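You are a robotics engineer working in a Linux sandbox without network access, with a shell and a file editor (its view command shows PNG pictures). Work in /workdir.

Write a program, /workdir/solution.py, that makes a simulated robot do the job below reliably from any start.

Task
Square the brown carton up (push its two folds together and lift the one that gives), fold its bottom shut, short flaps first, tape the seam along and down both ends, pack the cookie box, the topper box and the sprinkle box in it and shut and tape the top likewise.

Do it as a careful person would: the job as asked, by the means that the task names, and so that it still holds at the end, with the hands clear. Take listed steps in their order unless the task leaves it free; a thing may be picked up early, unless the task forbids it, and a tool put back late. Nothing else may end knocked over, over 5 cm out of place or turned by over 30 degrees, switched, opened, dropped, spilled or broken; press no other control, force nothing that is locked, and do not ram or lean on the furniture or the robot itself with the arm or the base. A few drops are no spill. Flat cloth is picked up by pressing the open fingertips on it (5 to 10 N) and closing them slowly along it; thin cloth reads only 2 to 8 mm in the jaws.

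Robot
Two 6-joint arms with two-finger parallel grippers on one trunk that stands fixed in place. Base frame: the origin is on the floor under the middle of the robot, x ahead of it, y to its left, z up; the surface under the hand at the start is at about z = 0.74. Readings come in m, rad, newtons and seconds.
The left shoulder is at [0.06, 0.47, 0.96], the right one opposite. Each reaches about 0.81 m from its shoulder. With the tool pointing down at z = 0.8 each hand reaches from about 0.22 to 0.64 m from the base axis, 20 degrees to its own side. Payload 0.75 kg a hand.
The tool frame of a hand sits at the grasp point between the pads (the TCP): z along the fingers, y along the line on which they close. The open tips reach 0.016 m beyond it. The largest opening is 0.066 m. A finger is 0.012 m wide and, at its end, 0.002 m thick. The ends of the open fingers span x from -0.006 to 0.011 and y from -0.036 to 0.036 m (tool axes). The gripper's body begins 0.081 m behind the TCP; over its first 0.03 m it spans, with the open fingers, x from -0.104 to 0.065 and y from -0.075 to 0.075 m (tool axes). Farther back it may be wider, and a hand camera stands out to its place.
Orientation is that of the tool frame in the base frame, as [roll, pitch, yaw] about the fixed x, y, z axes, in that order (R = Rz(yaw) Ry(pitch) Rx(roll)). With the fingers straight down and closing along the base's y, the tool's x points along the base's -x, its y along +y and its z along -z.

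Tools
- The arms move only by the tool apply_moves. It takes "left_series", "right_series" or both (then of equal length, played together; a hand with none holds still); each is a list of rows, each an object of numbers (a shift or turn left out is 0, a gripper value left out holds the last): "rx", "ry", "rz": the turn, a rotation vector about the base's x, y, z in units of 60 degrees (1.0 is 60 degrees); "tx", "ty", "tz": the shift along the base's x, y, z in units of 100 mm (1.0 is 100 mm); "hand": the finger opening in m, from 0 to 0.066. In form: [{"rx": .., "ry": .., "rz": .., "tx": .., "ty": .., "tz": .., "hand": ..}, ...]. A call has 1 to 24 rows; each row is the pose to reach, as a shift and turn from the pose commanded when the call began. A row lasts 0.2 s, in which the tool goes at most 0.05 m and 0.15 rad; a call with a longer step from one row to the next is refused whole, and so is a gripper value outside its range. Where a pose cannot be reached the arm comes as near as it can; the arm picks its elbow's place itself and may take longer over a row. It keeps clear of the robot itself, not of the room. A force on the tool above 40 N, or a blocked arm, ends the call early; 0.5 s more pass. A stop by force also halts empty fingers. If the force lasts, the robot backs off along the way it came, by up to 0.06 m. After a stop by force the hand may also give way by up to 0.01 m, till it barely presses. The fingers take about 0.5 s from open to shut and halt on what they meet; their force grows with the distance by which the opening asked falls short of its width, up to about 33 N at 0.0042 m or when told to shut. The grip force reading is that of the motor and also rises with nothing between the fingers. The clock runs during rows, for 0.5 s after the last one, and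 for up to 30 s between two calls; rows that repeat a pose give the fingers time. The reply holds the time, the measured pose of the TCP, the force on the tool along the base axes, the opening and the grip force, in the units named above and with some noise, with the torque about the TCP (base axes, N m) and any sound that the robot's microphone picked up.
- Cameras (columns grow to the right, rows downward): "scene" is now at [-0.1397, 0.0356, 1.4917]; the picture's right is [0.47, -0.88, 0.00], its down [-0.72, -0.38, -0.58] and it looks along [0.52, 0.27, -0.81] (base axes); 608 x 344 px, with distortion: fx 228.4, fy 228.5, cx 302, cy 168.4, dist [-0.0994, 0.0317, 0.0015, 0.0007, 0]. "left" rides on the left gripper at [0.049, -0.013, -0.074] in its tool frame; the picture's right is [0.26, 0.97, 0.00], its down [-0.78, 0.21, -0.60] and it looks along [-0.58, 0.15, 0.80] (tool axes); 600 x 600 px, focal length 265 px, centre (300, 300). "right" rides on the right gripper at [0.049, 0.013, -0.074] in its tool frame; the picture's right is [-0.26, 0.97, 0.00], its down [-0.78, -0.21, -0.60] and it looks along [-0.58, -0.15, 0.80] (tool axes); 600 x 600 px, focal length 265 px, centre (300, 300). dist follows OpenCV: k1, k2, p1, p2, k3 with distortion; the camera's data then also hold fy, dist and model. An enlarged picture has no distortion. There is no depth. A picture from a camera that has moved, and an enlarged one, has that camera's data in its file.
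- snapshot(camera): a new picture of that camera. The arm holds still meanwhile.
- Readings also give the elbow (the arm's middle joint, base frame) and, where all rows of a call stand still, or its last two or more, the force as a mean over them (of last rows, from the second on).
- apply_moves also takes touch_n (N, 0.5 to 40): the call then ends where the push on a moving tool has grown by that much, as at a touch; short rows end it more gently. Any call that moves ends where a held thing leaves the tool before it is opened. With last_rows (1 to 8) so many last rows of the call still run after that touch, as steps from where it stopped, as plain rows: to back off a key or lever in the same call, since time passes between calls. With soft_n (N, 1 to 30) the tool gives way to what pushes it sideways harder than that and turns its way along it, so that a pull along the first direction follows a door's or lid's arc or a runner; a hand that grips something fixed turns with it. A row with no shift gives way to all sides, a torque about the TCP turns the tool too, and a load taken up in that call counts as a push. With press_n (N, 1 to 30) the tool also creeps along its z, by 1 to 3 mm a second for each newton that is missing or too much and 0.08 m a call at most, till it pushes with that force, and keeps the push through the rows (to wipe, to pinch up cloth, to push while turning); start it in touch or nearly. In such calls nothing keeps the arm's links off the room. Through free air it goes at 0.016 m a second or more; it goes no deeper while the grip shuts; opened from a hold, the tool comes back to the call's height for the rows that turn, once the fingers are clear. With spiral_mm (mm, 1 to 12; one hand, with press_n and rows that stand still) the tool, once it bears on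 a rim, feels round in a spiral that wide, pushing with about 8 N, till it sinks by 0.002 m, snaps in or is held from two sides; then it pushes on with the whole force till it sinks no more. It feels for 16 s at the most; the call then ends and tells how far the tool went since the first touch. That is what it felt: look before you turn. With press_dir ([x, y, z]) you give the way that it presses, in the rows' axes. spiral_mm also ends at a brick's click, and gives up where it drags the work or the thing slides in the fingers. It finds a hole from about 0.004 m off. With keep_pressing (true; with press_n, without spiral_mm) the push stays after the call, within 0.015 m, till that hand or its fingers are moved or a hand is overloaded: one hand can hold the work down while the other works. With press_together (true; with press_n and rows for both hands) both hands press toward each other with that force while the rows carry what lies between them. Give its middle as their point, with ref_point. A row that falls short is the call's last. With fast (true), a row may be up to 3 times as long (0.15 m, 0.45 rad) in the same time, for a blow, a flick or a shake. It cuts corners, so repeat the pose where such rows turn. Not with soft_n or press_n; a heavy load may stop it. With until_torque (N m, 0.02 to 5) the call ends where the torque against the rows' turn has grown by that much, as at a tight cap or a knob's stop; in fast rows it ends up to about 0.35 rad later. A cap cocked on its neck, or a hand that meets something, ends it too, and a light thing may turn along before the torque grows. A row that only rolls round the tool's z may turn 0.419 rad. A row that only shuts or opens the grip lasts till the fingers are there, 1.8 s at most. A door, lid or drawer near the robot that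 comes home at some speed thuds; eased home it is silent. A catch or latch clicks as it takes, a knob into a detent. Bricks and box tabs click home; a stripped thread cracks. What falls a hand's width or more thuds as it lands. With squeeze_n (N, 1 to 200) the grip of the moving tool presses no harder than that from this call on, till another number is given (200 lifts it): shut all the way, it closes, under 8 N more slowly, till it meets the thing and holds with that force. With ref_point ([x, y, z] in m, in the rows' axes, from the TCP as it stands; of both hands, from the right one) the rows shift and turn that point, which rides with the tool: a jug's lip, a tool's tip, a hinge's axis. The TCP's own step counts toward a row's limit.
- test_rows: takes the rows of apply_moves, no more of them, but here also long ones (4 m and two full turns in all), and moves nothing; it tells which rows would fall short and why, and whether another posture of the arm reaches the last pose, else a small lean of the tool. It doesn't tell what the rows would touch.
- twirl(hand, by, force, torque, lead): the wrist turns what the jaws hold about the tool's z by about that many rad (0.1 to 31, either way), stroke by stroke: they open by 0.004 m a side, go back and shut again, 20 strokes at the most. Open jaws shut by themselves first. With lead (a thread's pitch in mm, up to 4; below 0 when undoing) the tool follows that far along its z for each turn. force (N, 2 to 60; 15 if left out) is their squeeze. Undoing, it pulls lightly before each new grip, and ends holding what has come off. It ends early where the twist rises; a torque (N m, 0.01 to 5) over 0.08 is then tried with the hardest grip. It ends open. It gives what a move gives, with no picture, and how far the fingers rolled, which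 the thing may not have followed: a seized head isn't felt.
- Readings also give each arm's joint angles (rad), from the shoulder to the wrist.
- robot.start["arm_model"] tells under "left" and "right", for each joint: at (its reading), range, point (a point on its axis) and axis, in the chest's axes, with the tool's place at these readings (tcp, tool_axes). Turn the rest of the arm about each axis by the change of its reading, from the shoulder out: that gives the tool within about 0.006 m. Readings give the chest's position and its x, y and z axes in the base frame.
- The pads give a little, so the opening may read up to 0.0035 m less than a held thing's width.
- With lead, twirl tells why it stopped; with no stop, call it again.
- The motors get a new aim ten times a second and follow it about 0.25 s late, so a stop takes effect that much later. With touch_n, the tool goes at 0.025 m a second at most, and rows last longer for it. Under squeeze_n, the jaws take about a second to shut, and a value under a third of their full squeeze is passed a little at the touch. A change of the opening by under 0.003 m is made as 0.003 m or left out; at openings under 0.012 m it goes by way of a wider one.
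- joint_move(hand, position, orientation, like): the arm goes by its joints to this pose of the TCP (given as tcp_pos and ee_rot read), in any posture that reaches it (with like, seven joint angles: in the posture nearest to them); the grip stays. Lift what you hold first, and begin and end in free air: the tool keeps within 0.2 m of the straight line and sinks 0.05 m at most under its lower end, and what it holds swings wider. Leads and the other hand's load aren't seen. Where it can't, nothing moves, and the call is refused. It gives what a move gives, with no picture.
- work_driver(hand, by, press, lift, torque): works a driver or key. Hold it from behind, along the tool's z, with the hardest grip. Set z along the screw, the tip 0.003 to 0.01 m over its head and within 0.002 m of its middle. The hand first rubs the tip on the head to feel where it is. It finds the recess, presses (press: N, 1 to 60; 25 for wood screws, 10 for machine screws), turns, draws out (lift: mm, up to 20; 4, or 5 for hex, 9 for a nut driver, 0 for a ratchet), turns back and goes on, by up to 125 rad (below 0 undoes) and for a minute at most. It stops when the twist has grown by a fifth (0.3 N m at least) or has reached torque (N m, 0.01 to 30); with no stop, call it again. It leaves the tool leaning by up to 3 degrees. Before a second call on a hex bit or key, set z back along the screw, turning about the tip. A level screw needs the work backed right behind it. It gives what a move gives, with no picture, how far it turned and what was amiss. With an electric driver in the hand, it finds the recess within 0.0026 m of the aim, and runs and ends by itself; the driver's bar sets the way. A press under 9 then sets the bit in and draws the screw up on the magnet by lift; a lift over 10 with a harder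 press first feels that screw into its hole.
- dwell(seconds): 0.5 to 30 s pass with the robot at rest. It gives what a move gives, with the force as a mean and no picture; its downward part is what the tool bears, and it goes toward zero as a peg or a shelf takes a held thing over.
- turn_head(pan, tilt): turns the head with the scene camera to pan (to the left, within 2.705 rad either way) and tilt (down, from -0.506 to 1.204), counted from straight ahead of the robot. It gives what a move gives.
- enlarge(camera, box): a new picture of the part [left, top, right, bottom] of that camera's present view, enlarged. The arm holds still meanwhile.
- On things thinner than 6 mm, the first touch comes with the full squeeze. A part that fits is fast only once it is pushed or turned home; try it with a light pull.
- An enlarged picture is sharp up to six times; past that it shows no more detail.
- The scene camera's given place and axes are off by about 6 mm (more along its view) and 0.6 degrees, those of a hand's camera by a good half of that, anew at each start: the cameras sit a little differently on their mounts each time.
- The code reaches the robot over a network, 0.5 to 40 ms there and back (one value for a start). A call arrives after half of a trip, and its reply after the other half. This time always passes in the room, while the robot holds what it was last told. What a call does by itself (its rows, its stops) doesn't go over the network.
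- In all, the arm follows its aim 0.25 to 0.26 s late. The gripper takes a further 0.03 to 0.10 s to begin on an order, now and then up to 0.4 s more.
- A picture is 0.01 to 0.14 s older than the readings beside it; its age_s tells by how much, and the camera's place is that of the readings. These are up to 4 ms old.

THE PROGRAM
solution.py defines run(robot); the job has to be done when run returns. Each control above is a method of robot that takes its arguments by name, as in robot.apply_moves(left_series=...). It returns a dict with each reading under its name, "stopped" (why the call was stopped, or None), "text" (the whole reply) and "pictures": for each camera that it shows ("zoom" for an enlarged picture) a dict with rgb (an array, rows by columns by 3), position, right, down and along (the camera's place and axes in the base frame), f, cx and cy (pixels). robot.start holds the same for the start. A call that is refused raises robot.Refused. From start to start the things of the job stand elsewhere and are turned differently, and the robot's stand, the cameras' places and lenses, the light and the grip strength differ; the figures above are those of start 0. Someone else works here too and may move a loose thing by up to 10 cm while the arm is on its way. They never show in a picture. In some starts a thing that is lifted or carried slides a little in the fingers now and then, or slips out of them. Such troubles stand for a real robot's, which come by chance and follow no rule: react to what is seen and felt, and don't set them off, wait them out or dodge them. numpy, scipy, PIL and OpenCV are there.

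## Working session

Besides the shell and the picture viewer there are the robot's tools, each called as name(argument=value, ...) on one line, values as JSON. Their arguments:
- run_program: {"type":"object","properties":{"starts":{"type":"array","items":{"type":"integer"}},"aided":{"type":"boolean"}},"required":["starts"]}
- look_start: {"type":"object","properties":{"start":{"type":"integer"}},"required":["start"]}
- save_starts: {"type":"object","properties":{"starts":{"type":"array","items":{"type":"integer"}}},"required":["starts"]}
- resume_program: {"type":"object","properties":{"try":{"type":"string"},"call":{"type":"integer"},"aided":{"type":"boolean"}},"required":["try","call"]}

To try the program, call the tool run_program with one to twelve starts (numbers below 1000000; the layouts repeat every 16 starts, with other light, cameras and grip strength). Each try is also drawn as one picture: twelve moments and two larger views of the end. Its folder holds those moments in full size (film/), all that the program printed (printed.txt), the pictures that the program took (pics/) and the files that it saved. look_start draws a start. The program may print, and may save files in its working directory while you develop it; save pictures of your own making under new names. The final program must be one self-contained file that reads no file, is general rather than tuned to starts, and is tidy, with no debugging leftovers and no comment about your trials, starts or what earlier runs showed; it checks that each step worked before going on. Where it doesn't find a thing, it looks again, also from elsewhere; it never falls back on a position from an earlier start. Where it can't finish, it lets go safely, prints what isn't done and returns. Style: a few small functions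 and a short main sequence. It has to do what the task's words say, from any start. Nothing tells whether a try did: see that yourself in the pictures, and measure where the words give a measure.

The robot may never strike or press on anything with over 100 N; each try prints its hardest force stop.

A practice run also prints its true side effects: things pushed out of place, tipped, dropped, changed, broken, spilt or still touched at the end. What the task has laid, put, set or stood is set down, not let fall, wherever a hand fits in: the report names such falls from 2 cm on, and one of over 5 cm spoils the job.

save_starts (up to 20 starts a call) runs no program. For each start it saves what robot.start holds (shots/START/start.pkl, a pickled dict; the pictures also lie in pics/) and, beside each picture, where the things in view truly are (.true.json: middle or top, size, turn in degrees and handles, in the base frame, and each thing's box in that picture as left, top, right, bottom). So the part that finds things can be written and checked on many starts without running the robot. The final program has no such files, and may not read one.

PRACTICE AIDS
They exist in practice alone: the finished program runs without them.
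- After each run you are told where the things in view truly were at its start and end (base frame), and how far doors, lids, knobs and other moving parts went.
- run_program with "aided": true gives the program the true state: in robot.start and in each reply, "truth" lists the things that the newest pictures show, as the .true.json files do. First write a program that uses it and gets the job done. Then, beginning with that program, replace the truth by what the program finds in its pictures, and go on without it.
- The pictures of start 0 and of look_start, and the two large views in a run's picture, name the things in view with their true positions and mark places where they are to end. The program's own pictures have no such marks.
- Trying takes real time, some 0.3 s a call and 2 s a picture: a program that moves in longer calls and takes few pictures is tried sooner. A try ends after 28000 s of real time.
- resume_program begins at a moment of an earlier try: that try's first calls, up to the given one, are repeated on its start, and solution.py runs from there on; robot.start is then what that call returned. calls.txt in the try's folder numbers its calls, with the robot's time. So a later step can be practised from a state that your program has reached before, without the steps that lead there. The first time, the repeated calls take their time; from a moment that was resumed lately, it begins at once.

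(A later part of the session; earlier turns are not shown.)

```bash
cd /workdir; ls; wc -l src/*.py; ls runs | tail -30; cat dev/sol_main.py
```

```text
dev
final_074.py
pics
runs
shots
solution.py
src
src_062
src_068
src_071
src_073
st
start0
v
  326 src/a_core.py
   22 src/b_things.py
  465 src/c_see.py
  423 src/d_steps.py
  329 src/e_tape.py
  219 src/f_top.py
   63 src/g_main.py
 1847 total
073_start57
073_start58
073_start60
073_start61
073_start63
074_start1000
074_start1001
074_start1002
074_start1003
074_start1004
074_start1005
074_start1006
074_start1007
074_start1008
074_start1009
074_start1010
074_start1011
075_start12
076_start1001
076_start1006
076_start24
076_start61
076_start64
076_start65
076_start66
076_start67
076_start68
076_start69
076_start70
076_start71
import sys; sys.path.insert(0,'/workdir/dev')
import wrap,warnings,numpy as np
warnings.filterwarnings('ignore')
STOP='end'
# start: for the bottom and the top, (n-th long move with the gun in hand, share of it)
DROP={64:((2,.5),(3,.5)),65:((3,.7),(2,.8)),66:((2,.9),(-1,.3)),67:((-1,.5),(2,.5)),68:((5,.5),(-1,.7)),69:((-1,.2),(5,.5)),70:((2,.7),(3,.95)),71:((3,.3),(-1,.1))}
NAMES='survey open stand tuck shut tape gun flip upright splay cookie topper sprinkle shut2 slide tape2 gun2'.split()
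def run(robot):
    m=wrap.build('abcdefg'); wrap.hook(m); S=dict(plan=None,n=0)
    play=m.Bench.play; back=m.return_gun
    def play2(b,steps,**o):
        line=steps.get('right',[])
        if S['plan'] and b.put_down and b.put_down[1:]==('right',) and len(line)>=8:
            S['n']+=1
            if S['n']==S['plan'][0] or S['plan'][0]<0 and S.get('back'):
                k=max(1,int(len(line)*S['plan'][1])); S['plan']=None; s={h:l[:k] for h,l in steps.items()}; play(b,s,**o)
                w=b.arm['right'].want; print('DROPPED at',np.round(m.roller_at(w),3)); play(b,{'right':[w._replace(gap=.05)]*6+[w._replace(gap=0)]*3})
                b.put_down=None; b.arm['right'].want=m.moved(b.arm['right'].want,0*m.Z); raise m.Trouble('(test) dropped')
        return play(b,steps,**o)
    def back2(b,c): S['back']=True; back(b,c)
    m.Bench.play=play2; m.return_gun=back2
    def att(n,f,*a):
        def g(b):
            S.update(plan=DROP.get(wrap.startno(),(None,None))[n=='tape2'] if n[:4]=='tape' else None,n=0,back=False)
            if not m.attempt(b,f,*a): b.holding=False; m.attempt(b,m.let_go); raise m.Trouble('gave up')
        return g
    wrap.play(robot,m,[(n,att(n,*s[1:])) for n,s in zip(NAMES,m.JOB)]+[('end',None)],STOP)
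```

```bash
cd /workdir; cat src/a_core.py src/b_things.py
```

```text
"""Square up a flat carton, shut and tape its bottom, pack three boxes in it, shut and tape its top."""
import re
from collections import namedtuple
from copy import copy
from itertools import chain, product

import cv2
import numpy as np
from scipy.optimize import least_squares
from scipy.spatial.transform import Rotation

X, Y, Z = np.eye(3)
SIDE = {'left': 1, 'right': -1}
TABLE = 0.74


class Trouble(Exception):
    """A step did not go as it should."""


# ---------------------------------------------------------------- geometry (m, degrees)

def vec(*values):
    return np.array(values, float)


def unit(v):
    return v / np.linalg.norm(v)


def sin(degrees):
    return np.sin(np.radians(degrees))


def cos(degrees):
    return np.cos(np.radians(degrees))


def heading(v):
    return np.degrees(np.arctan2(v[1], v[0]))


def wrap(degrees, period=360):
    return (degrees + period / 2) % period - period / 2


def turn(rotvec):
    return cv2.Rodrigues(np.asarray(rotvec, float))[0]


def rot(axis, degrees):
    return turn(axis * np.radians(degrees))


def rotvec(R):
    return Rotation.from_matrix(R).as_rotvec()


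class Spot:
    """An upright frame: a centre and a turn about the vertical; for a thing, also the way that it lies there."""

    def __init__(self, centre, yaw, lie=0):
        self.c, self.yaw, self.R, self.lie = np.array(centre, float), yaw, rot(Z, yaw), lie

    def at(self, x, y, z=0.0):
        return self.c + self.R @ vec(x, y, z)

    def toward(self, other, share):
        return Spot(self.c + share * (other.c - self.c), self.yaw + share * wrap(other.yaw - self.yaw))

    def near(self, other, distance, degrees):
        return np.linalg.norm((other.c - self.c)[:2]) < distance and abs(wrap(other.yaw - self.yaw)) < degrees


# ---------------------------------------------------------------- the arms

SHOULDER = {hand: vec(0.06, 0.47 * side, 0.96) for hand, side in SIDE.items()}
UPPER_ARM, FOREARM, WRIST, CRANK = 0.3059, 0.3, 0.1997, 0.1974
JOINT_RANGE = np.array([[-3.054, 3.054], [-1.815, 1.2217], [0.035, 3.107],
                        [-3.054, 3.054], [-1.8326, 2.199], [-3.054, 3.054]])
STIFFNESS = vec(90, 300, 250, 40, 70, 20)       # N m per rad
DOWN = np.diag([-1.0, 1.0, -1.0])
FINGERTIP = 0.016
OPEN = 0.066

# A tool pose to reach, with the finger opening and the force and torque that the tool is to exert there.
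Way = namedtuple('Way', 'p R gap load', defaults=(None, np.zeros(6)))


def forward(hand, q):
    """Tool position, tool axes and Jacobian at the joint angles q."""
    spin, upper = -SIDE[hand] * Z, UPPER_ARM * vec(np.sin(CRANK), 0, np.cos(CRANK))
    links = ((spin, 0 * Z), (Y, upper), (Y, FOREARM * Z), (spin, 0 * Z), (Y, 0 * Z), (spin, WRIST * Z))
    p, R, joints = SHOULDER[hand], np.eye(3), []
    for angle, (axis, link) in zip(q, links):
        joints.append((p, R @ axis))
        R = R @ turn(axis * angle)
        p = p + R @ link
    points, axes = map(np.array, zip(*joints))
    return p, R, np.hstack([np.cross(axes, p - points), axes]).T


def inverse(hand, p, R):
    """Joint angles for a tool pose: with the wrist bent down, and with it bent the other way."""
    s, wrist = -SIDE[hand], p - WRIST * R[:, 2] - SHOULDER[hand]
    d = min(np.linalg.norm(wrist), UPPER_ARM + FOREARM - 1e-4)
    waist, slope = np.arctan2(wrist[1], wrist[0]), np.arctan2(np.hypot(*wrist[:2]), wrist[2])
    upper = slope - np.arccos((UPPER_ARM ** 2 + d * d - FOREARM ** 2) / (2 * UPPER_ARM * d)) - CRANK
    fore = slope + np.arccos((FOREARM ** 2 + d * d - UPPER_ARM ** 2) / (2 * FOREARM * d))
    M = (turn(waist * Z) @ turn(fore * Y)).T @ R
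    twist, bend, roll = np.arctan2(M[1, 2], M[0, 2]), np.arccos(np.clip(M[2, 2], -1, 1)), np.arctan2(M[2, 1], -M[2, 0])
    arm = [s * waist, upper, fore - upper]
    return (vec(*arm, s * twist, bend, s * roll),
            vec(*arm, s * (twist - np.pi * np.sign(twist)), -bend, s * (roll - np.pi * np.sign(roll))))


def sag_and_friction(q):
    """How far each joint rests off its aim by the arm's weight, and how far it trails by friction."""
    fore = q[1] + q[2]
    tool = np.sin(fore) * np.cos(q[4]) + np.cos(fore) * np.sin(q[4]) * np.cos(q[3])
    sag = vec(0, 0.0162 * np.sin(q[1] + CRANK) + 0.0118 * np.sin(fore) + 0.002 * tool,
              0.0072 * np.sin(fore) + 0.0156 * tool, 0, 0, 0)
    return sag, vec(0.0037, 0, 0.0059, 0.0031, 0.0032, 0.009) + 0.63 * np.abs(sag)


def wrench(force, arm):
    return np.concatenate([force, np.cross(arm, force)])


def tip(point, R, gap=None, push=0 * Z):
    """The way that puts the fingertips on a point, pushing with a force."""
    reach = FINGERTIP * R[:, 2]
    return Way(point - reach, R, gap, wrench(push, reach))


def moved(way, shift, gap=None):
    """The same way shifted, without its load."""
    return Way(way.p + shift, way.R, way.gap if gap is None else gap)


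def between(a, b, share):
    return Way(a.p + share * (b.p - a.p), turn(share * rotvec(b.R @ a.R.T)) @ a.R, b.gap,
               a.load + share * (b.load - a.load))


def radius(hand, point):
    return np.linalg.norm((point - SHOULDER[hand])[:2])


def within_reach(hand, way):
    """The way, drawn towards the shoulder as far as it takes."""
    wrist = way.p - WRIST * way.R[:, 2] - SHOULDER[hand]
    room = np.sqrt(max(0.01, 0.575 ** 2 - wrist[2] ** 2))
    return moved(way, min(0, room / np.hypot(*wrist[:2]) - 1) * wrist * (1, 1, 0))


def outward(hand, point):
    """Tool axes that point down with the camera on the shoulder's side."""
    return rot(Z, heading(point - SHOULDER[hand])) @ DOWN


class Arm:
    """What one arm was told. Its aim leads the wanted pose by sag, friction and the load."""

    def __init__(self, hand, reading):
        self.hand, self.reading, self.offset = hand, reading, np.zeros(6)      # offset: true less read joint angles
        self.reset()

    def joints(self):
        return np.delete(self.reading[self.hand + '_joint angles'], 2)

    def as_read(self):
        R = Rotation.from_euler('xyz', self.reading[self.hand + '_ee_rot']).as_matrix()
        return Way(vec(*self.reading[self.hand + '_tcp_pos']), R)

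    def pose(self):
        read = self.as_read()
        (p, R, _), (true_p, true_R, _) = (forward(self.hand, self.joints() + k * self.offset) for k in (0, 1))
        return Way(read.p + true_p - p, true_R @ R.T @ read.R)

    def fingertip(self):
        now = self.pose()
        return now.p + FINGERTIP * now.R[:, 2]

    def gap(self):
        return self.reading[self.hand + '_grip_width']

    def lag(self):
        return self.want.p - self.pose().p

    def reset(self):
        self.want, self.aim = self.pose(), self.as_read()
        self.q, self.sense = self.joints() + self.offset, np.zeros(6)

    def lead(self, way, q=None):
        if q is None:
            q = min(inverse(self.hand, way.p, way.R), key=lambda other: np.abs(other - self.q).sum())
        self.sense, self.q = np.clip(self.sense + (q - self.q) / 0.003, -1, 1), q
        sag, friction = sag_and_friction(q)
        give = forward(self.hand, q)[2].T @ way.load / STIFFNESS
        return Way(*forward(self.hand, q - self.offset - sag + friction * self.sense + give)[:2])

    def rows(self, ways):
        """Rows for apply_moves through closely spaced ways."""
        start, rows, self.aims = self.aim, [], []
        for way in ways:
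            goal = self.lead(way)
            shift, twist = goal.p - self.aim.p, rotvec(goal.R @ self.aim.R.T)
            self.aim = Way(self.aim.p + shift * min(1, 0.0495 / (np.linalg.norm(shift) + 1e-9)),
                           turn(twist * min(1, 0.148 / (np.linalg.norm(twist) + 1e-9))) @ self.aim.R)
            self.aims.append(self.aim)
            values = [*(self.aim.p - start.p) * 10, *rotvec(self.aim.R @ start.R.T) / np.radians(60)]
            rows.append(dict(zip(('tx', 'ty', 'tz', 'rx', 'ry', 'rz'), map(float, values))))
            if way.gap is not None:
                rows[-1]['hand'] = float(way.gap)
        self.want = ways[-1]
        return rows

    def ended(self, row, way, short):
        """The rows ended early, at this way or short of it by a distance."""
        self.want, self.aim = way, self.aims[row - 1]
        self.aim = moved(self.aim, -short * unit(self.lag()))

    def learn(self):
        """After a move through free air, take most of the remaining error into the next aims."""
        now = self.pose()
        self.aim = Way(self.aim.p - 0.6 * self.lag(), turn(0.4 * rotvec(now.R @ self.want.R.T)) @ self.aim.R)


class Bench:
    """The robot and what it knows about the table."""

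    def __init__(self, robot):
        self.robot, self.heard, self.tries = robot, '', 0
        self.at, self.mount = {}, {camera: np.zeros(6) for camera in ('scene', *SIDE)}
        self.splay = 0              # how far the long top flaps stand outwards
        self.holding = False        # whether the left hand holds the flaps shut
        self.put_down = None        # how to put down what a hand carries
        self.arm = {hand: Arm(hand, robot.start) for hand in SIDE}

    def call(self, tool, **arguments):
        reply = getattr(self.robot, tool)(**arguments)
        if 'left_tcp_pos' in reply:
            self.heard += str(reply.get('heard') or '')
            for arm in self.arm.values():
                arm.reading = reply
        if reply['stopped']:
            for arm in self.arm.values():       # a stop takes the push off both arms
                arm.reset()
            if 'left the tool' in reply['stopped']:
                self.put_down = None
            raise Trouble(reply['stopped'])
        return reply

    def play(self, steps, **options):
        """Play closely spaced ways for each hand named. A row that falls short ends a call, and the rest then follows."""
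        while count := min(24, len(next(iter(steps.values())))):
            reply = self.call('apply_moves', **options,
                              **{hand + '_series': self.arm[hand].rows(line[:count]) for hand, line in steps.items()})
            short = {key.split()[0]: re.findall(r'row (\d+): .*?short by ([0-9.]+) m', str(text))[-1]
                     for key, text in reply.items() if 'out of reach' in key and 'short by' in str(text)}
            if short:
                count = max(int(row) for row, _ in short.values())
                for hand, line in steps.items():
                    self.arm[hand].ended(count, line[count - 1], float(short.get(hand, (0, 0))[1]))
                if max(float(distance) for _, distance in short.values()) > 0.015:
                    for hand in short:
                        self.arm[hand].want = self.arm[hand].pose()
                    raise Trouble('a hand does not reach its place')
            steps = {hand: line[count:] for hand, line in steps.items()}

    def move(self, ways, speed=0.2, hold=0, touching=False):
        """Play one list of ways for each hand named, in step with one another."""
        steps = {hand: [self.arm[hand].want] for hand in ways}
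        for goals in zip(*ways.values()):
            legs = [(steps[hand][-1], goal) for hand, goal in zip(ways, goals)]
            count = max(max(np.linalg.norm(b.p - a.p) / (0.2 * speed), np.linalg.norm(rotvec(b.R @ a.R.T)) / 0.125,
                            np.linalg.norm((b.load - a.load)[:3]) / 4) for a, b in legs)
            count = max(1, int(np.ceil(count - 1e-6)))
            for hand, (a, b) in zip(ways, legs):
                steps[hand] += [between(a, b, (k + 1) / count) for k in range(count)]
        self.heard = ''
        self.play({hand: line[1:] + line[-1:] * hold for hand, line in steps.items()})
        if not touching:
            for hand in ways:
                self.arm[hand].learn()

    def go(self, hand, *ways, **how):
        self.move({hand: ways}, **how)

    def expect_near(self, distance, trouble, *hands):
        if any(np.linalg.norm(self.arm[hand].lag()) > distance for hand in hands or SIDE):
            raise Trouble(trouble)

    def both(self, ways_of, **how):
        self.move({hand: ways_of(hand) for hand in SIDE}, **how)

    def braced(self, hand, *ways, share=1.0, **how):
        """Move one hand while the other, where it is, takes up a share of the level part of the push."""
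        other = min(SIDE, key=hand.__eq__)
        still = self.arm[other].want
        self.move({hand: ways, other: [still._replace(load=vec(*-share * way.load[:2], *still.load[2:])) for way in ways]},
                  touching=True, **how)

    def grip(self, hand, gap, squeeze=200):
        self.play({hand: [self.arm[hand].want._replace(gap=gap)] * (3 if squeeze > 100 else 12)}, squeeze_n=squeeze)

    def jump(self, hand, way, wrist_up=False):
        """Go by the joints, which may change the way that the wrist is bent."""
        q, arm = inverse(hand, way.p, way.R)[wrist_up], self.arm[hand]
        aim = copy(arm).lead(way, q)
        self.call('joint_move', hand=hand, position=aim.p.tolist(), like=np.insert(q, 2, 0).tolist(),
                  orientation=Rotation.from_matrix(aim.R).as_euler('xyz').tolist())
        arm.want, arm.aim = way, arm.lead(way, q)

    def lift(self, height, hand):
        self.go(hand, within_reach(hand, moved(self.arm[hand].want, height * Z)))

    def park(self, *hands):
        """Take hands that are clear of the work out of the scene camera's view."""
        ways = {hand: [Way(vec(0.3, 0.4 * SIDE[hand], 1.04), DOWN)] for hand in hands or SIDE}
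        for hand in list(ways):
            if self.arm[hand].q[4] < 0 or abs(self.arm[hand].q[3]) > 1.7:
                self.jump(hand, *ways.pop(hand))
        if ways:
            self.move(ways)


# ---------------------------------------------------------------- the things

# The carton's frame has its origin in the middle of the walls and x along the seam, away from the robot.
HALF_LENGTH, HALF_WIDTH, FLAP = 0.1115, 0.0765, 0.076
END, LID = 0.1133, 0.05                         # outer face of an end wall, and of the shut flaps
SHORT_HINGE, LONG_HINGE = 0.0445, 0.048
ON_BOTTOM, ON_FLAPS, ON_SIDE, ON_END = TABLE + vec(LID, 0.124, 0.0785, END)
FLAT_HALF = vec(0.124, 0.185)                   # flat: x towards the top flaps, the folds at either end of y
FLAT_TOP = 0.0115
BOXES = {'cookie box': vec(0.115, 0.056, 0.038), 'topper box': vec(0.095, 0.05, 0.034),
         'sprinkle box': vec(0.075, 0.046, 0.036)}

# The gun's frame, as it lies on its side: x from the handle to the nose.
GUN_OUTLINE = ((-0.033, 0), (0.125, 0.065)), ((0.12, -0.035), (0.04, 0.035))      # two rectangles: middle, half sizes
GUN_HEIGHT, HANDLE_END = 0.029, vec(-0.125, -0.017, 0)
ON_ITS_SIDE, UPSIDE_DOWN, ON_ITS_EDGE, ON_ITS_BACK = range(4)
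ROLLER, ROLLER_RADIUS = vec(0.1415, -0.0505, 0), 0.012
ROLL, ROLL_RADIUS = vec(0.033, 0.009, 0), 0.0535
GUN_GRIP = Way(vec(-0.04, -0.017, -0.009), DOWN @ rot(Z, 180))
GUN_WEIGHT, GUN_MIDDLE = 2.8, vec(0.04, -0.005, 0)
```

```bash
cd /workdir; cat src/c_see.py
```

```text
# ---------------------------------------------------------------- pictures

# Tints as the logarithms of red and of blue over green, against the white of the table.
WHITE, CARD, TAPE, RED, BLUE, GREEN, DARK = range(7)
TINTS = np.array([(0, 0), (0.2, -0.3), (0.42, -0.75), (0.85, -0.1), (-0.3, 0.45), (-0.42, -0.55)], np.float32)
BOX_COLOURS = dict(zip(BOXES, (RED, BLUE, GREEN)))
BROWN = (CARD, TAPE)


class Camera:
    """The camera of a picture, whose mount is off by a turn and a shift."""

    def __init__(self, picture, mount):
        axes = np.array([picture[key] for key in ('right', 'down', 'along')])
        self.axes, self.position = turn(mount[:3]) @ axes, picture['position'] + mount[3:] @ axes
        self.focus, self.middle = vec(picture['f'], picture.get('fy', picture['f'])), vec(picture['cx'], picture['cy']) - 0.5
        self.picture, self.size = picture, vec(*picture['rgb'].shape[1::-1])

    def pixels(self, points):
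        local = (np.reshape(points, (-1, 3)) - self.position) @ self.axes.T
        flat = local[:, :2] / np.maximum(local[:, 2:], 0.01)
        if 'dist' in self.picture:
            flat = cv2.projectPoints(np.insert(flat, 2, 1, 1), 0 * Z, 0 * Z, np.eye(3), vec(*self.picture['dist']))[0][:, 0]
        return flat * self.focus + self.middle

    def shows(self, point):
        return np.all(np.abs(self.pixels(point) / self.size - 0.5) < 0.5)

    def per_metre(self, point):
        return self.focus[0] / ((point - self.position) @ self.axes[2])


class View(Camera):
    """A picture with its pixels sorted by colour."""

    def __init__(self, picture, mount):
        super().__init__(picture, mount)
        rgb = cv2.GaussianBlur(picture['rgb'].astype(np.float32), (0, 0), 0.6)
        logs, unclipped = np.log(rgb + 3), rgb.max(-1) < 250
        logs -= np.median(logs[unclipped & (rgb[..., 2] >= np.percentile(rgb[unclipped, 2], 85))], 0)
        self.light, self.tint = logs[..., 1], logs[..., ::2] - logs[..., 1:2]
        self.colour = np.argmin(np.square(self.tint[:, :, None] - TINTS).sum(-1), -1)
        self.colour[(self.colour == WHITE) & (self.light < -0.85)] = DARK
        self.colour[rgb[..., 1] > 240] = WHITE
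        slope = np.linalg.norm(np.gradient(cv2.GaussianBlur(np.log(rgb + 15), (0, 0), 0.8), axis=(0, 1)), axis=(0, 3))
        self.edges = (np.tanh(slope / 0.08) - 0.3) * (cv2.erode(np.uint8(self.colour == DARK), np.ones((3, 3))) == 0)

    def sample(self, image, points):
        """The image's values at a grid of points."""
        where = self.pixels(points).reshape(*points.shape[:2], 2).astype(np.float32)
        return cv2.remap(image.astype(np.float32), where, None, cv2.INTER_LINEAR)

    def paint(self, parts):
        """Draw convex parts (corners, colours) over one another, each with its number."""
        canvas = np.zeros(self.colour.shape, np.uint8)
        for number, (corners, _) in enumerate(parts, 1):
            hull = cv2.convexHull((np.clip(self.pixels(corners), -2000, 2000) * 16).round().astype(np.int32))
            cv2.fillConvexPoly(canvas, hull, number, shift=4)
        return canvas

    def hide(self, parts):
        self.colour[cv2.dilate(self.paint(parts), np.ones((9, 9))) > 0] = DARK

    def fit(self, model, guesses, steps, hiding=(DARK,), edges=0, held_back=0):
        """The values for which the model's parts best cover their colours, and how well they do, from 0 to 1.

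        `edges` weighs how well their outlines lie on edges, `held_back` how near the values stay to the first guess.
        """
        votes = np.array([np.select([np.isin(self.colour, colours), np.isin(self.colour, hiding)], [1, 0], -1) * bool(colours)
                          for _, colours in [(None, ()), *model(*guesses[0])]], np.int8)

        def cover(canvas, window=np.s_[:, :]):
            return np.take_along_axis(votes[:, window[0], window[1]], canvas[window][None], 0)[0]

        def score(values):
            canvas = self.paint(model(*values))
            left, top, width, height = cv2.boundingRect(canvas)
            window = np.s_[max(0, top - 1):top + height + 1, max(0, left - 1):left + width + 1]
            total = cover(canvas, window).sum() - np.sum(np.square(np.subtract(values, guesses[0]) / steps) * held_back)
            if edges:
                total += edges * self.edges[window][cv2.morphologyEx(canvas[window], cv2.MORPH_GRADIENT, np.ones((3, 3))) > 0].sum()
            return total

        rough = max((climb(score, guess, steps, (2, 1, 0.5)) for guess in guesses), key=score)
        best = climb(score, rough, steps, (1, 0.5, 0.25, 0.12, 0.06))
        canvas = self.paint(model(*best))
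        inside = cover(canvas)[votes.any((1, 2))[canvas]]
        rim = votes[1][(cv2.dilate(canvas, np.ones((11, 11))) > 0) & (cv2.dilate(canvas, np.ones((5, 5))) == 0)]
        return best, (inside > 0).sum() / max(1, (inside != 0).sum(), 0.4 * len(inside)) - (rim > 0).sum() / max(1, len(rim))


def climb(score, start, steps, scales):
    """Pattern search along each value, and along mixtures of them."""
    values, top = np.array(start, float), score(start)
    mixtures = np.random.default_rng(0).normal(0, 0.7, (len(scales), 2 * len(steps), len(steps)))
    for scale, mixture in zip(scales, mixtures):
        for _ in range(12):
            before = top
            for move in np.vstack([np.eye(len(steps)), mixture]) * steps * scale:
                for other in (values + move, values - move):
                    if (value := score(other)) > top:
                        values, top = other, value
                        break
            if top == before:
                break
    return values


def grid(xs, ys, z):
    return np.stack(np.broadcast_arrays(xs[:, None], ys, z), -1)


def block(low, high):
    return np.array([(x, y, z) for x in (low[0], high[0]) for y in (low[1], high[1]) for z in (low[2], high[2])], float)


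def drum(middle, size, low, high):
    return np.array([vec(*middle[:2], z) + size * vec(cos(a), sin(a), 0) for a in range(0, 360, 20) for z in (low, high)])


def placed(parts, centre, R):
    return [(centre + corners @ R.T, colours) for corners, colours in parts]


def standing(parts, height):
    """The model of a thing that stands with its origin at a height, by x, y and its turn."""
    return lambda x, y, yaw: placed(parts, vec(x, y, height), rot(Z, yaw))


# ---------------------------------------------------------------- what the things look like

def box_parts(name):
    half = BOXES[name] / 2
    label = half * (0.88, 0.82, 1)
    return [(block(-half, half), (BOX_COLOURS[name],)), (block(label * (-1, -1, 1), label), ())]


FLAT_PARTS = [(block((*-FLAT_HALF, 0), (*FLAT_HALF, FLAT_TOP - 0.002)), BROWN)]
HANDLE_PART = block((-0.153, -0.028, -0.02), (-0.028, -0.006, 0.02)), (RED,)
PLATE = np.array([(-0.044, -0.036, 0.028), (-0.044, 0.022, 0.028), (0.066, 0.028, 0.028), (0.148, -0.04, 0.028), (0.144, -0.051, 0.028)])
STRAND = np.array([(*end, z) for end in ((0.08, 0.035), (0.131, -0.0565)) for z in (-0.025, 0.025)])
HELD_GUN_PARTS = [HANDLE_PART, (STRAND, (TAPE,)), (drum(ROLLER, ROLLER_RADIUS, -0.025, 0.025), (TAPE,)),
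                  (drum(ROLLER, ROLLER_RADIUS, 0.025, 0.025), (DARK, CARD)), (drum(ROLL, ROLL_RADIUS, -0.025, 0.025), (TAPE,)),
                  (drum(ROLL, ROLL_RADIUS, 0.025, 0.025), (CARD, WHITE)), (drum(ROLL, 0.038, 0.025, 0.025), (RED,))]


def gun_parts(lie):
    """The gun as seen from above. Upside down, a plate hides most of the roll; when it stands, the red hub need not show."""
    stands = lie >= ON_ITS_EDGE
    parts = [(drum(ROLL, ROLL_RADIUS, -0.025, 0.025), (TAPE,)), HANDLE_PART, (drum(ROLL, ROLL_RADIUS, 0.025, 0.025), (TAPE,)),
             (drum(ROLL, 0.038, 0.025, 0.025) * (not stands), (RED,)), (PLATE * (lie == UPSIDE_DOWN), ()),
             (drum(ROLL, 0.038, 0.025, 0.025) * stands, (RED, TAPE)), (STRAND * (lie == ON_ITS_BACK), (TAPE,))]
    turned = np.eye(3), np.diag([1, -1, 1]), rot(Y, -6.7) @ rot(X, 90), rot(Y, -21) @ rot(X, -90)
    return placed(parts, (0, 0, 0.017, 0.021)[lie] * Z, turned[lie])


def carton_parts(low, high, skew, flaps=()):
    """The walls from one height to another, out of square by an angle, and flaps (outward, angle) on them."""
    shear = np.array([[1, sin(skew), 0], [0, cos(skew), 0], [0, 0, 1]])
    parts = [block((-END, -HALF_WIDTH - 0.002, low), (END, HALF_WIDTH + 0.002, high))]
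    for out, angle in flaps:
        half = HALF_WIDTH - 0.004 if out[0] else HALF_LENGTH - 0.002
        parts.append(np.array([on_flap(Spot(0 * Z, 0), out, angle, rho, off, along) for rho in (0, FLAP)
                               for off in (-0.002, 0.002) for along in (-half, half)]))
    return [(corners @ shear.T, BROWN) for corners in parts]


# For each thing: its parts by the way it lies, the height of its origin, the colours that give it away, its size, what may hide it.
LOOKS = {'gun': (list(map(gun_parts, range(4))), TABLE + GUN_HEIGHT, (TAPE,), 0.1, (DARK, CARD)),
         'flat': ([FLAT_PARTS], TABLE, (CARD,), 0.17, (DARK,)),
         **{name: ([box_parts(name)], TABLE + size[2] / 2, (BOX_COLOURS[name],), 0.07, (DARK, *BROWN)) for name, size in BOXES.items()}}
TIPS = LONG_HINGE + FLAP
# For each state: the height of the carton's middle, how it is tipped over, and its parts by skew and by flap angles.
SHAPES = {
    'tube': (None, rot(X, 90), lambda skew, *_: carton_parts(-TIPS, TIPS, skew)),
    'open': (ON_FLAPS, np.eye(3), lambda skew, *_: carton_parts(-TIPS, TIPS, skew)),
    'tucked': (ON_FLAPS, np.eye(3), lambda skew, a, b: carton_parts(-TIPS, LONG_HINGE, skew, ((Y, a), (-Y, b)))),
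    'bottom shut': (ON_FLAPS, np.eye(3), lambda skew, *_: carton_parts(-TIPS, LID, skew)),
    'on end': (ON_END, rot(Y, -90), lambda *_: carton_parts(-LID, TIPS, 0)),
    'upright': (ON_BOTTOM, np.eye(3), lambda _, a, b: carton_parts(-LID, LONG_HINGE, 0, ((Y, a), (-Y, b), (X, 0), (-X, 0)))),
    'half shut': (ON_BOTTOM, np.eye(3), lambda _, a, b: carton_parts(-LID, LONG_HINGE, 0, ((Y, a), (-Y, b)))),
    'top shut': (ON_BOTTOM, np.eye(3), lambda *_: carton_parts(-LID, LID, 0)),
}


def carton_model(state):
    height, tipped, parts = SHAPES[state]

    def model(x, y, yaw, skew, a, b):
        z = height or TABLE + 0.002 + HALF_WIDTH * cos(skew)
        return placed(parts(skew, a, b), vec(x, y, z), rot(Z, yaw) @ tipped)

    return model


# ---------------------------------------------------------------- looking

TABLE_MIDDLE, HEAD = vec(0.46, 0.06, TABLE), dict(pan=0.1, tilt=0.95)


def turn_head(b, **aim):
    b.call('turn_head', **aim)
    b.scene = b.call('snapshot', camera='scene')['pictures']['scene']


def scene_view(b, centre, half):
    """An enlarged picture round a point, which shows `half` above and below it."""
    camera = Camera(b.scene, b.mount['scene'])
    middle, reach = camera.pixels(centre)[0], half * camera.per_metre(centre) * camera.size / camera.size[1]
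    box = [*np.maximum(0, middle - reach), *np.minimum(camera.size, middle + reach)]
    return View(b.call('enlarge', camera='scene', box=list(map(int, box)))['pictures']['zoom'], b.mount['scene'])


def hand_view(b, hand):
    picture, read, true = b.call('snapshot', camera=hand)['pictures'][hand], b.arm[hand].as_read(), b.arm[hand].pose()
    R = true.R @ read.R.T
    return View({**picture, 'position': true.p + R @ (picture['position'] - read.p),
                 **{key: R @ picture[key] for key in ('right', 'down', 'along')}}, b.mount[hand])


def views(b, centre, half):
    """One look after another: close round a point, at the whole table, from the hands, with the head turned."""
    yield scene_view(b, centre, half)
    yield scene_view(b, TABLE_MIDDLE, 0.33)
    for hand in sorted(SIDE, key=lambda hand: radius(hand, centre)):
        yield hand_view(b, hand)
    for pan in (0.6, -0.4):
        turn_head(b, **{**HEAD, 'pan': pan})
        view = scene_view(b, TABLE_MIDDLE, 0.4)
        turn_head(b, **HEAD)
        yield view


def likely_places(b, view, colours, size, height):
    """The three places on the work table where the colours fill a square of this size best."""
    points = grid(np.arange(0.2, 0.78, 0.004), np.arange(b.right_end, 0.6, 0.004), height)
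    share = cv2.GaussianBlur(view.sample(np.isin(view.colour, colours), points), (0, 0), size / 0.012)
    for _ in range(3):
        place = points.reshape(-1, 3)[np.argmax(share)]
        share[np.linalg.norm(points - place, axis=-1) < size] = 0
        yield place


def match(b, view, name):
    """Where a box, the gun or the flat carton is in this view, or None."""
    lies, height, colours, size, hiding = LOOKS[name]
    if name in BOXES and (gun := b.at.get('gun')):
        view.hide(placed(gun_parts(gun.lie), gun.c, gun.R))
    if name == 'gun' and (carton := b.at.get('carton')):
        view.hide(placed(carton_parts(-LID, LID, 0), carton.c, carton.R))

    def model(x, y, yaw, lie):
        return standing(lies[round(lie)], height)(x, y, yaw)

    known = b.at.get(name)
    kinds = range(len(lies) if known else 1)
    nearby = [(*known.c[:2], known.yaw + yaw, lie) for yaw in (0, -30, 30) for lie in kinds] if known else []
    anywhere = ((*place[:2], yaw, lie) for place in likely_places(b, view, colours, size, height)
                for yaw in range(0, 360 if name == 'gun' else 180, 30) for lie in kinds)
    for guesses, good in ((nearby, 0.78), (chain(nearby, anywhere), 0.72 if len(kinds) > 1 else 0.62)):
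        if guesses := list(guesses):
            (x, y, yaw, lie), quality = view.fit(model, guesses, (size / 10, size / 10, 7, 1e-9), hiding)
            seen(b, name, (x, y, yaw, round(lie)), quality)
            spot = Spot(vec(x, y, height), wrap(yaw), round(lie))
            if quality > good and view.shows(spot.at(0.03, 0)) and view.shows(spot.at(-0.7 * size, 0)):
                return bottom_first(view, spot) if name == 'flat' else spot


def bottom_first(view, flat):
    """Turn the flat carton's frame so that its short wall, which the slots between the flaps mark off, is on the left."""
    def darkness(y):
        along = np.concatenate([np.linspace(0.06, 0.115, 12) * side for side in (-1, 1)])
        return view.sample(view.light, flat.c + grid(along, y + np.linspace(-0.01, 0.01, 21), FLAT_TOP) @ flat.R.T).min(1).mean()

    return flat if darkness(0.035) < darkness(-0.035) else Spot(flat.c, wrap(flat.yaw + 180))


def find(b, name, first=None):
    """Look for a box, the gun or the flat carton till it is seen, and keep its place."""
    for view in chain([first] if first else [], views(b, b.at[name].c if name in b.at else TABLE_MIDDLE, LOOKS[name][3] + 0.06)):
        if spot := match(b, view, name):
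            b.at[name] = spot
            return spot
    raise Trouble(f'the {name} is nowhere to be seen')


def look_at_table(b, *names):
    view = scene_view(b, TABLE_MIDDLE, 0.3)
    for name in names:
        find(b, name, view)
    return view


def close_look(b, hand, name):
    """The place of a thing that a hand is about to take, if possible as its own camera sees it; None if it was moved."""
    known = b.at[name]
    for look in (lambda: hand_view(b, hand), lambda: scene_view(b, known.c, 0.16))[name == 'gun':]:
        spot = match(b, look(), name)
        if spot and spot.near(known, 0.018, 10):
            return spot


Sight = namedtuple('Sight', 'state spot skew flaps quality')


def fit_carton(b, view, state, places, turns):
    known = b.at['carton']
    guesses = [(*place[:2], known.yaw + yaw, 0, -b.splay, -b.splay) for place in places for yaw in turns]
    (x, y, yaw, skew, *flaps), quality = view.fit(carton_model(state), guesses, (0.01, 0.01, 4, 4, 8, 8),
                                                 (DARK, RED, BLUE, GREEN), held_back=(0, 0, 0, 5, 5, 5))
    return Sight(state, Spot(vec(x, y, SHAPES[state][0] or ON_SIDE), known.yaw + wrap(yaw - known.yaw, 180)), skew, flaps, quality)


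def find_carton(b, *states):
    """Where the opened carton is, and in which of the states; its turn is taken to be near the one last known."""
    known = b.at['carton'].c
    for view in views(b, known, 0.2):
        for places, turns in (([known], [0]), ([known, *likely_places(b, view, (CARD,), 0.15, known[2])][:3], (0, -45, 45, 90))):
            sight = max((fit_carton(b, view, state, places, turns) for state in states), key=lambda other: other.quality)
            if sight.quality > 0.93:
                break
        seen(b, 'carton', sight, sight.quality)
        if sight.quality > 0.75:
            b.at['carton'] = sight.spot
            return sight
    raise Trouble('the carton is not seen as it should be: ' + ' or '.join(states))


def seen_inside(b, hand, name):
    """Whether the camera of a hand over the open carton sees the box in it."""
    view, carton = hand_view(b, hand), b.at['carton']
    inside = carton.c + grid(np.linspace(-0.1, 0.1, 100), np.linspace(-0.07, 0.07, 70), 0) @ carton.R.T
    share = view.sample(view.colour == BOX_COLOURS[name], inside).mean()
    seen(b, 'inside', share, 0)
    return share > 0.015


def find_roller(b, point, G):
    """The true place and turn of the held gun's roller, which is at the height of the point and near it, turned about as G.

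    The carton's place is brought up to date from the same picture.
    """
    def turned(lean, twist):
        return G @ rot(Z, lean) @ rot(Y, twist)

    def model(x, y, *angles):
        return placed(HELD_GUN_PARTS, vec(x, y, point[2]) - turned(*angles) @ ROLLER, turned(*angles))

    carton, guesses = b.at['carton'], [(*point[:2] + shift, 0, 0) for shift in product((0, -0.015, 0.015), repeat=2)]
    view = scene_view(b, point + G @ (ROLL - ROLLER) * 0.8, 0.16)
    gun, quality = view.fit(model, guesses, (0.005, 0.005, 2, 3), edges=3, held_back=(0, 0, 60, 8))
    seen(b, 'roller', gun, quality)
    if quality < 0.45 or abs(gun[3]) > 25:
        raise Trouble('the gun does not sit in the hand as it should')
    view.hide(model(*gun))
    (x, y, yaw), _ = view.fit(standing(carton_parts(TABLE - carton.c[2], LID, 0), carton.c[2]), [(*carton.c[:2], carton.yaw)],
                              (0.01, 0.01, 3), held_back=(100, 100, 300))
    b.at['carton'] = Spot(vec(x, y, carton.c[2]), yaw)
    return vec(*gun[:2], point[2]), turned(*gun[2:])


def carton_in(view, carton):
    """The shut carton's place as it shows in this view."""
    parts = carton_parts(TABLE - carton.c[2], LID, 0) + carton_parts(LID, LID, 0)
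    (*centre, yaw), _ = view.fit(lambda x, y, z, yaw: placed(parts, vec(x, y, z), rot(Z, yaw)), [(*carton.c, carton.yaw)],
                                 (0.005, 0.005, 0.005, 2), edges=3, held_back=(15, 15, 30, 30))
    return Spot(centre, yaw)


def shows_tape(view, carton, lane):
    """Whether at all these points of the seam or a wall the middle is redder and glossier than the card on either side."""
    def shade(*bands):
        ys = np.concatenate([np.linspace(*band, 8) for band in bands])
        points = carton.c + (lane[:, None] + ys[:, None] * Y) @ carton.R.T
        return np.median(view.sample(view.tint[..., 0] + 0.3 * view.light, points), 1)

    seen(0, 'tape', shade((-0.016, 0.016)) - shade((-0.06, -0.038), (0.038, 0.06)), 0)
    return np.min(shade((-0.016, 0.016)) - shade((-0.06, -0.038), (0.038, 0.06))) > 0.04


# ---------------------------------------------------------------- bringing the arms and the camera to agree

SIGHTINGS = ((0.3, 0.07, 1.04, 20, 90), (0.3, 0.07, 1.04, 70, 90), (0.46, 0.07, 0.88, 70, 90), (0.3, 0.07, 0.87, 25, 50),
             (0.46, 0.27, 0.87, 25, 50), (0.33, 0.24, 0.98, 65, 90))      # fingertip x, y, z; the hand's lean and its heading
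SEEN_TIP, TIP_SHIFT = vec(0.006, 0, 0.013), vec(0, 0.0034)      # the tip in the tool's frame; as the hand's own camera sees it
ERROR_SIZES = np.concatenate([[0.007] * 3, [0.004, 0.004, 0.007], *[np.radians([0.7, 0.4, 0.4, 1.6, 1.5, 0.1])] * 2])


def tip_pixel(view, pose):
    """The dark pixel that lies farthest along the shut fingers, or None."""
    point = pose.p + pose.R @ SEEN_TIP
    (expected, behind), scale = view.pixels([point, point - 0.035 * pose.R[:, 2]]), view.per_metre(point)
    dark = (view.light < -1) & (view.colour == DARK) | (view.light + np.maximum(0, view.tint.max(-1)) < -1.7)
    count, patches = cv2.connectedComponents(cv2.morphologyEx(np.uint8(dark), cv2.MORPH_OPEN, np.ones((3, 3))))
    pixels, numbers = np.argwhere(patches)[:, ::-1], patches[patches > 0]
    fingers = np.bincount(numbers[np.linalg.norm(pixels - behind, axis=1) < 0.025 * scale], minlength=count).argmax()
    pixels = pixels[(numbers == fingers) & (np.linalg.norm(pixels - expected, axis=1) < 0.045 * scale)]
    along = unit(expected - behind)
    if len(pixels):
        return pixels[pixels @ along > (pixels @ along).max() - 0.002 * scale].mean(0) + 0.002 * scale * along


def calibrate(b):
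    """Show the fingertips to the scene camera, and work out how its mount and the arms' joints are off."""
    sightings = []
    for x, y, z, lean, towards in SIGHTINGS:
        b.both(lambda hand: [tip(vec(x, SIDE[hand] * y, z), rot(Z, SIDE[hand] * (towards - 90)) @ rot(X, -SIDE[hand] * lean) @ DOWN, 0)],
               speed=0.24, hold=1)
        view = scene_view(b, vec(x, 0, z), max(0.13, 0.6 * y + 0.04))
        for k, arm in enumerate(b.arm.values()):
            if (pixel := tip_pixel(view, arm.pose())) is not None:
                sightings.append((k, Arm(arm.hand, arm.reading), view.picture, pixel))

    def misses(errors):
        for k, arm, picture, pixel in sightings:
            arm.offset, camera = errors[6 + 6 * k:12 + 6 * k], Camera(picture, errors[:6])
            pose = arm.pose()
            yield (camera.pixels(pose.p + pose.R @ SEEN_TIP)[0] - pixel) / camera.per_metre(pose.p)

    def solve():
        return ERROR_SIZES * least_squares(lambda u: np.concatenate([0.5 * u, *[miss / 0.002 for miss in misses(u * ERROR_SIZES)]]),
                                           0 * ERROR_SIZES, loss='soft_l1').x

    sightings = [sighting for sighting, miss in zip(sightings, misses(solve())) if np.linalg.norm(miss) < 0.005]
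    errors = solve()
    seen(b, 'calibration', errors, list(misses(errors)))
    if sum(np.linalg.norm(miss) < 0.004 for miss in misses(errors)) < 9:
        raise Trouble('the fingertips are not seen where the arms are')
    b.mount['scene'], b.arm['left'].offset, b.arm['right'].offset = errors.reshape(3, 6)


def calibrate_hands(b):
    """Each hand's camera is off by as much as it sees its fingertips shifted, each wrist as it sees the flat carton turned."""
    flat = b.at['flat']
    b.both(lambda hand: [Way(vec(0.31, 0.02 + 0.12 * SIDE[hand], 1.0), DOWN, 0)], hold=1)
    for hand, arm in b.arm.items():
        view, pose = hand_view(b, hand), arm.pose()
        (_, _, yaw), quality = view.fit(standing(FLAT_PARTS, TABLE), [(*flat.c[:2], flat.yaw)], (0.01, 0.01, 3))
        seen(b, 'roll', yaw - flat.yaw, quality)
        if (pixel := tip_pixel(view, pose)) is not None:
            shift = (view.pixels(pose.p + pose.R @ SEEN_TIP)[0] - pixel) / view.per_metre(pose.p)
            seen(b, 'tip', shift, 0)
            b.mount[hand][3:5] = (shift - TIP_SHIFT) * (np.linalg.norm(shift - TIP_SHIFT) < 0.012)
        if quality > 0.7 and abs(yaw - flat.yaw) < 10:
            arm.offset[5] -= SIDE[hand] * np.radians(yaw - flat.yaw)


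def survey(b):
    """Get the arms and the cameras to agree, and find the things and the table's near edge."""
    turn_head(b, **HEAD)
    b.park()
    calibrate(b)
    b.park()
    b.right_end = -0.5
    view = look_at_table(b, 'gun')
    b.gun_home, b.right_end = b.at['gun'], b.at['gun'].c[1] - 0.11
    for name in ('flat', *BOXES):
        find(b, name, view)
    xs = np.arange(0.34, 0.15, -0.004)
    dark = view.sample(view.colour == DARK, grid(xs, np.arange(-0.25, 0.4, 0.005), TABLE)).mean(1)
    b.edge = xs[np.argmax(np.append(dark[:-1] > 0.35, True))]
    calibrate_hands(b)
    b.park()
```

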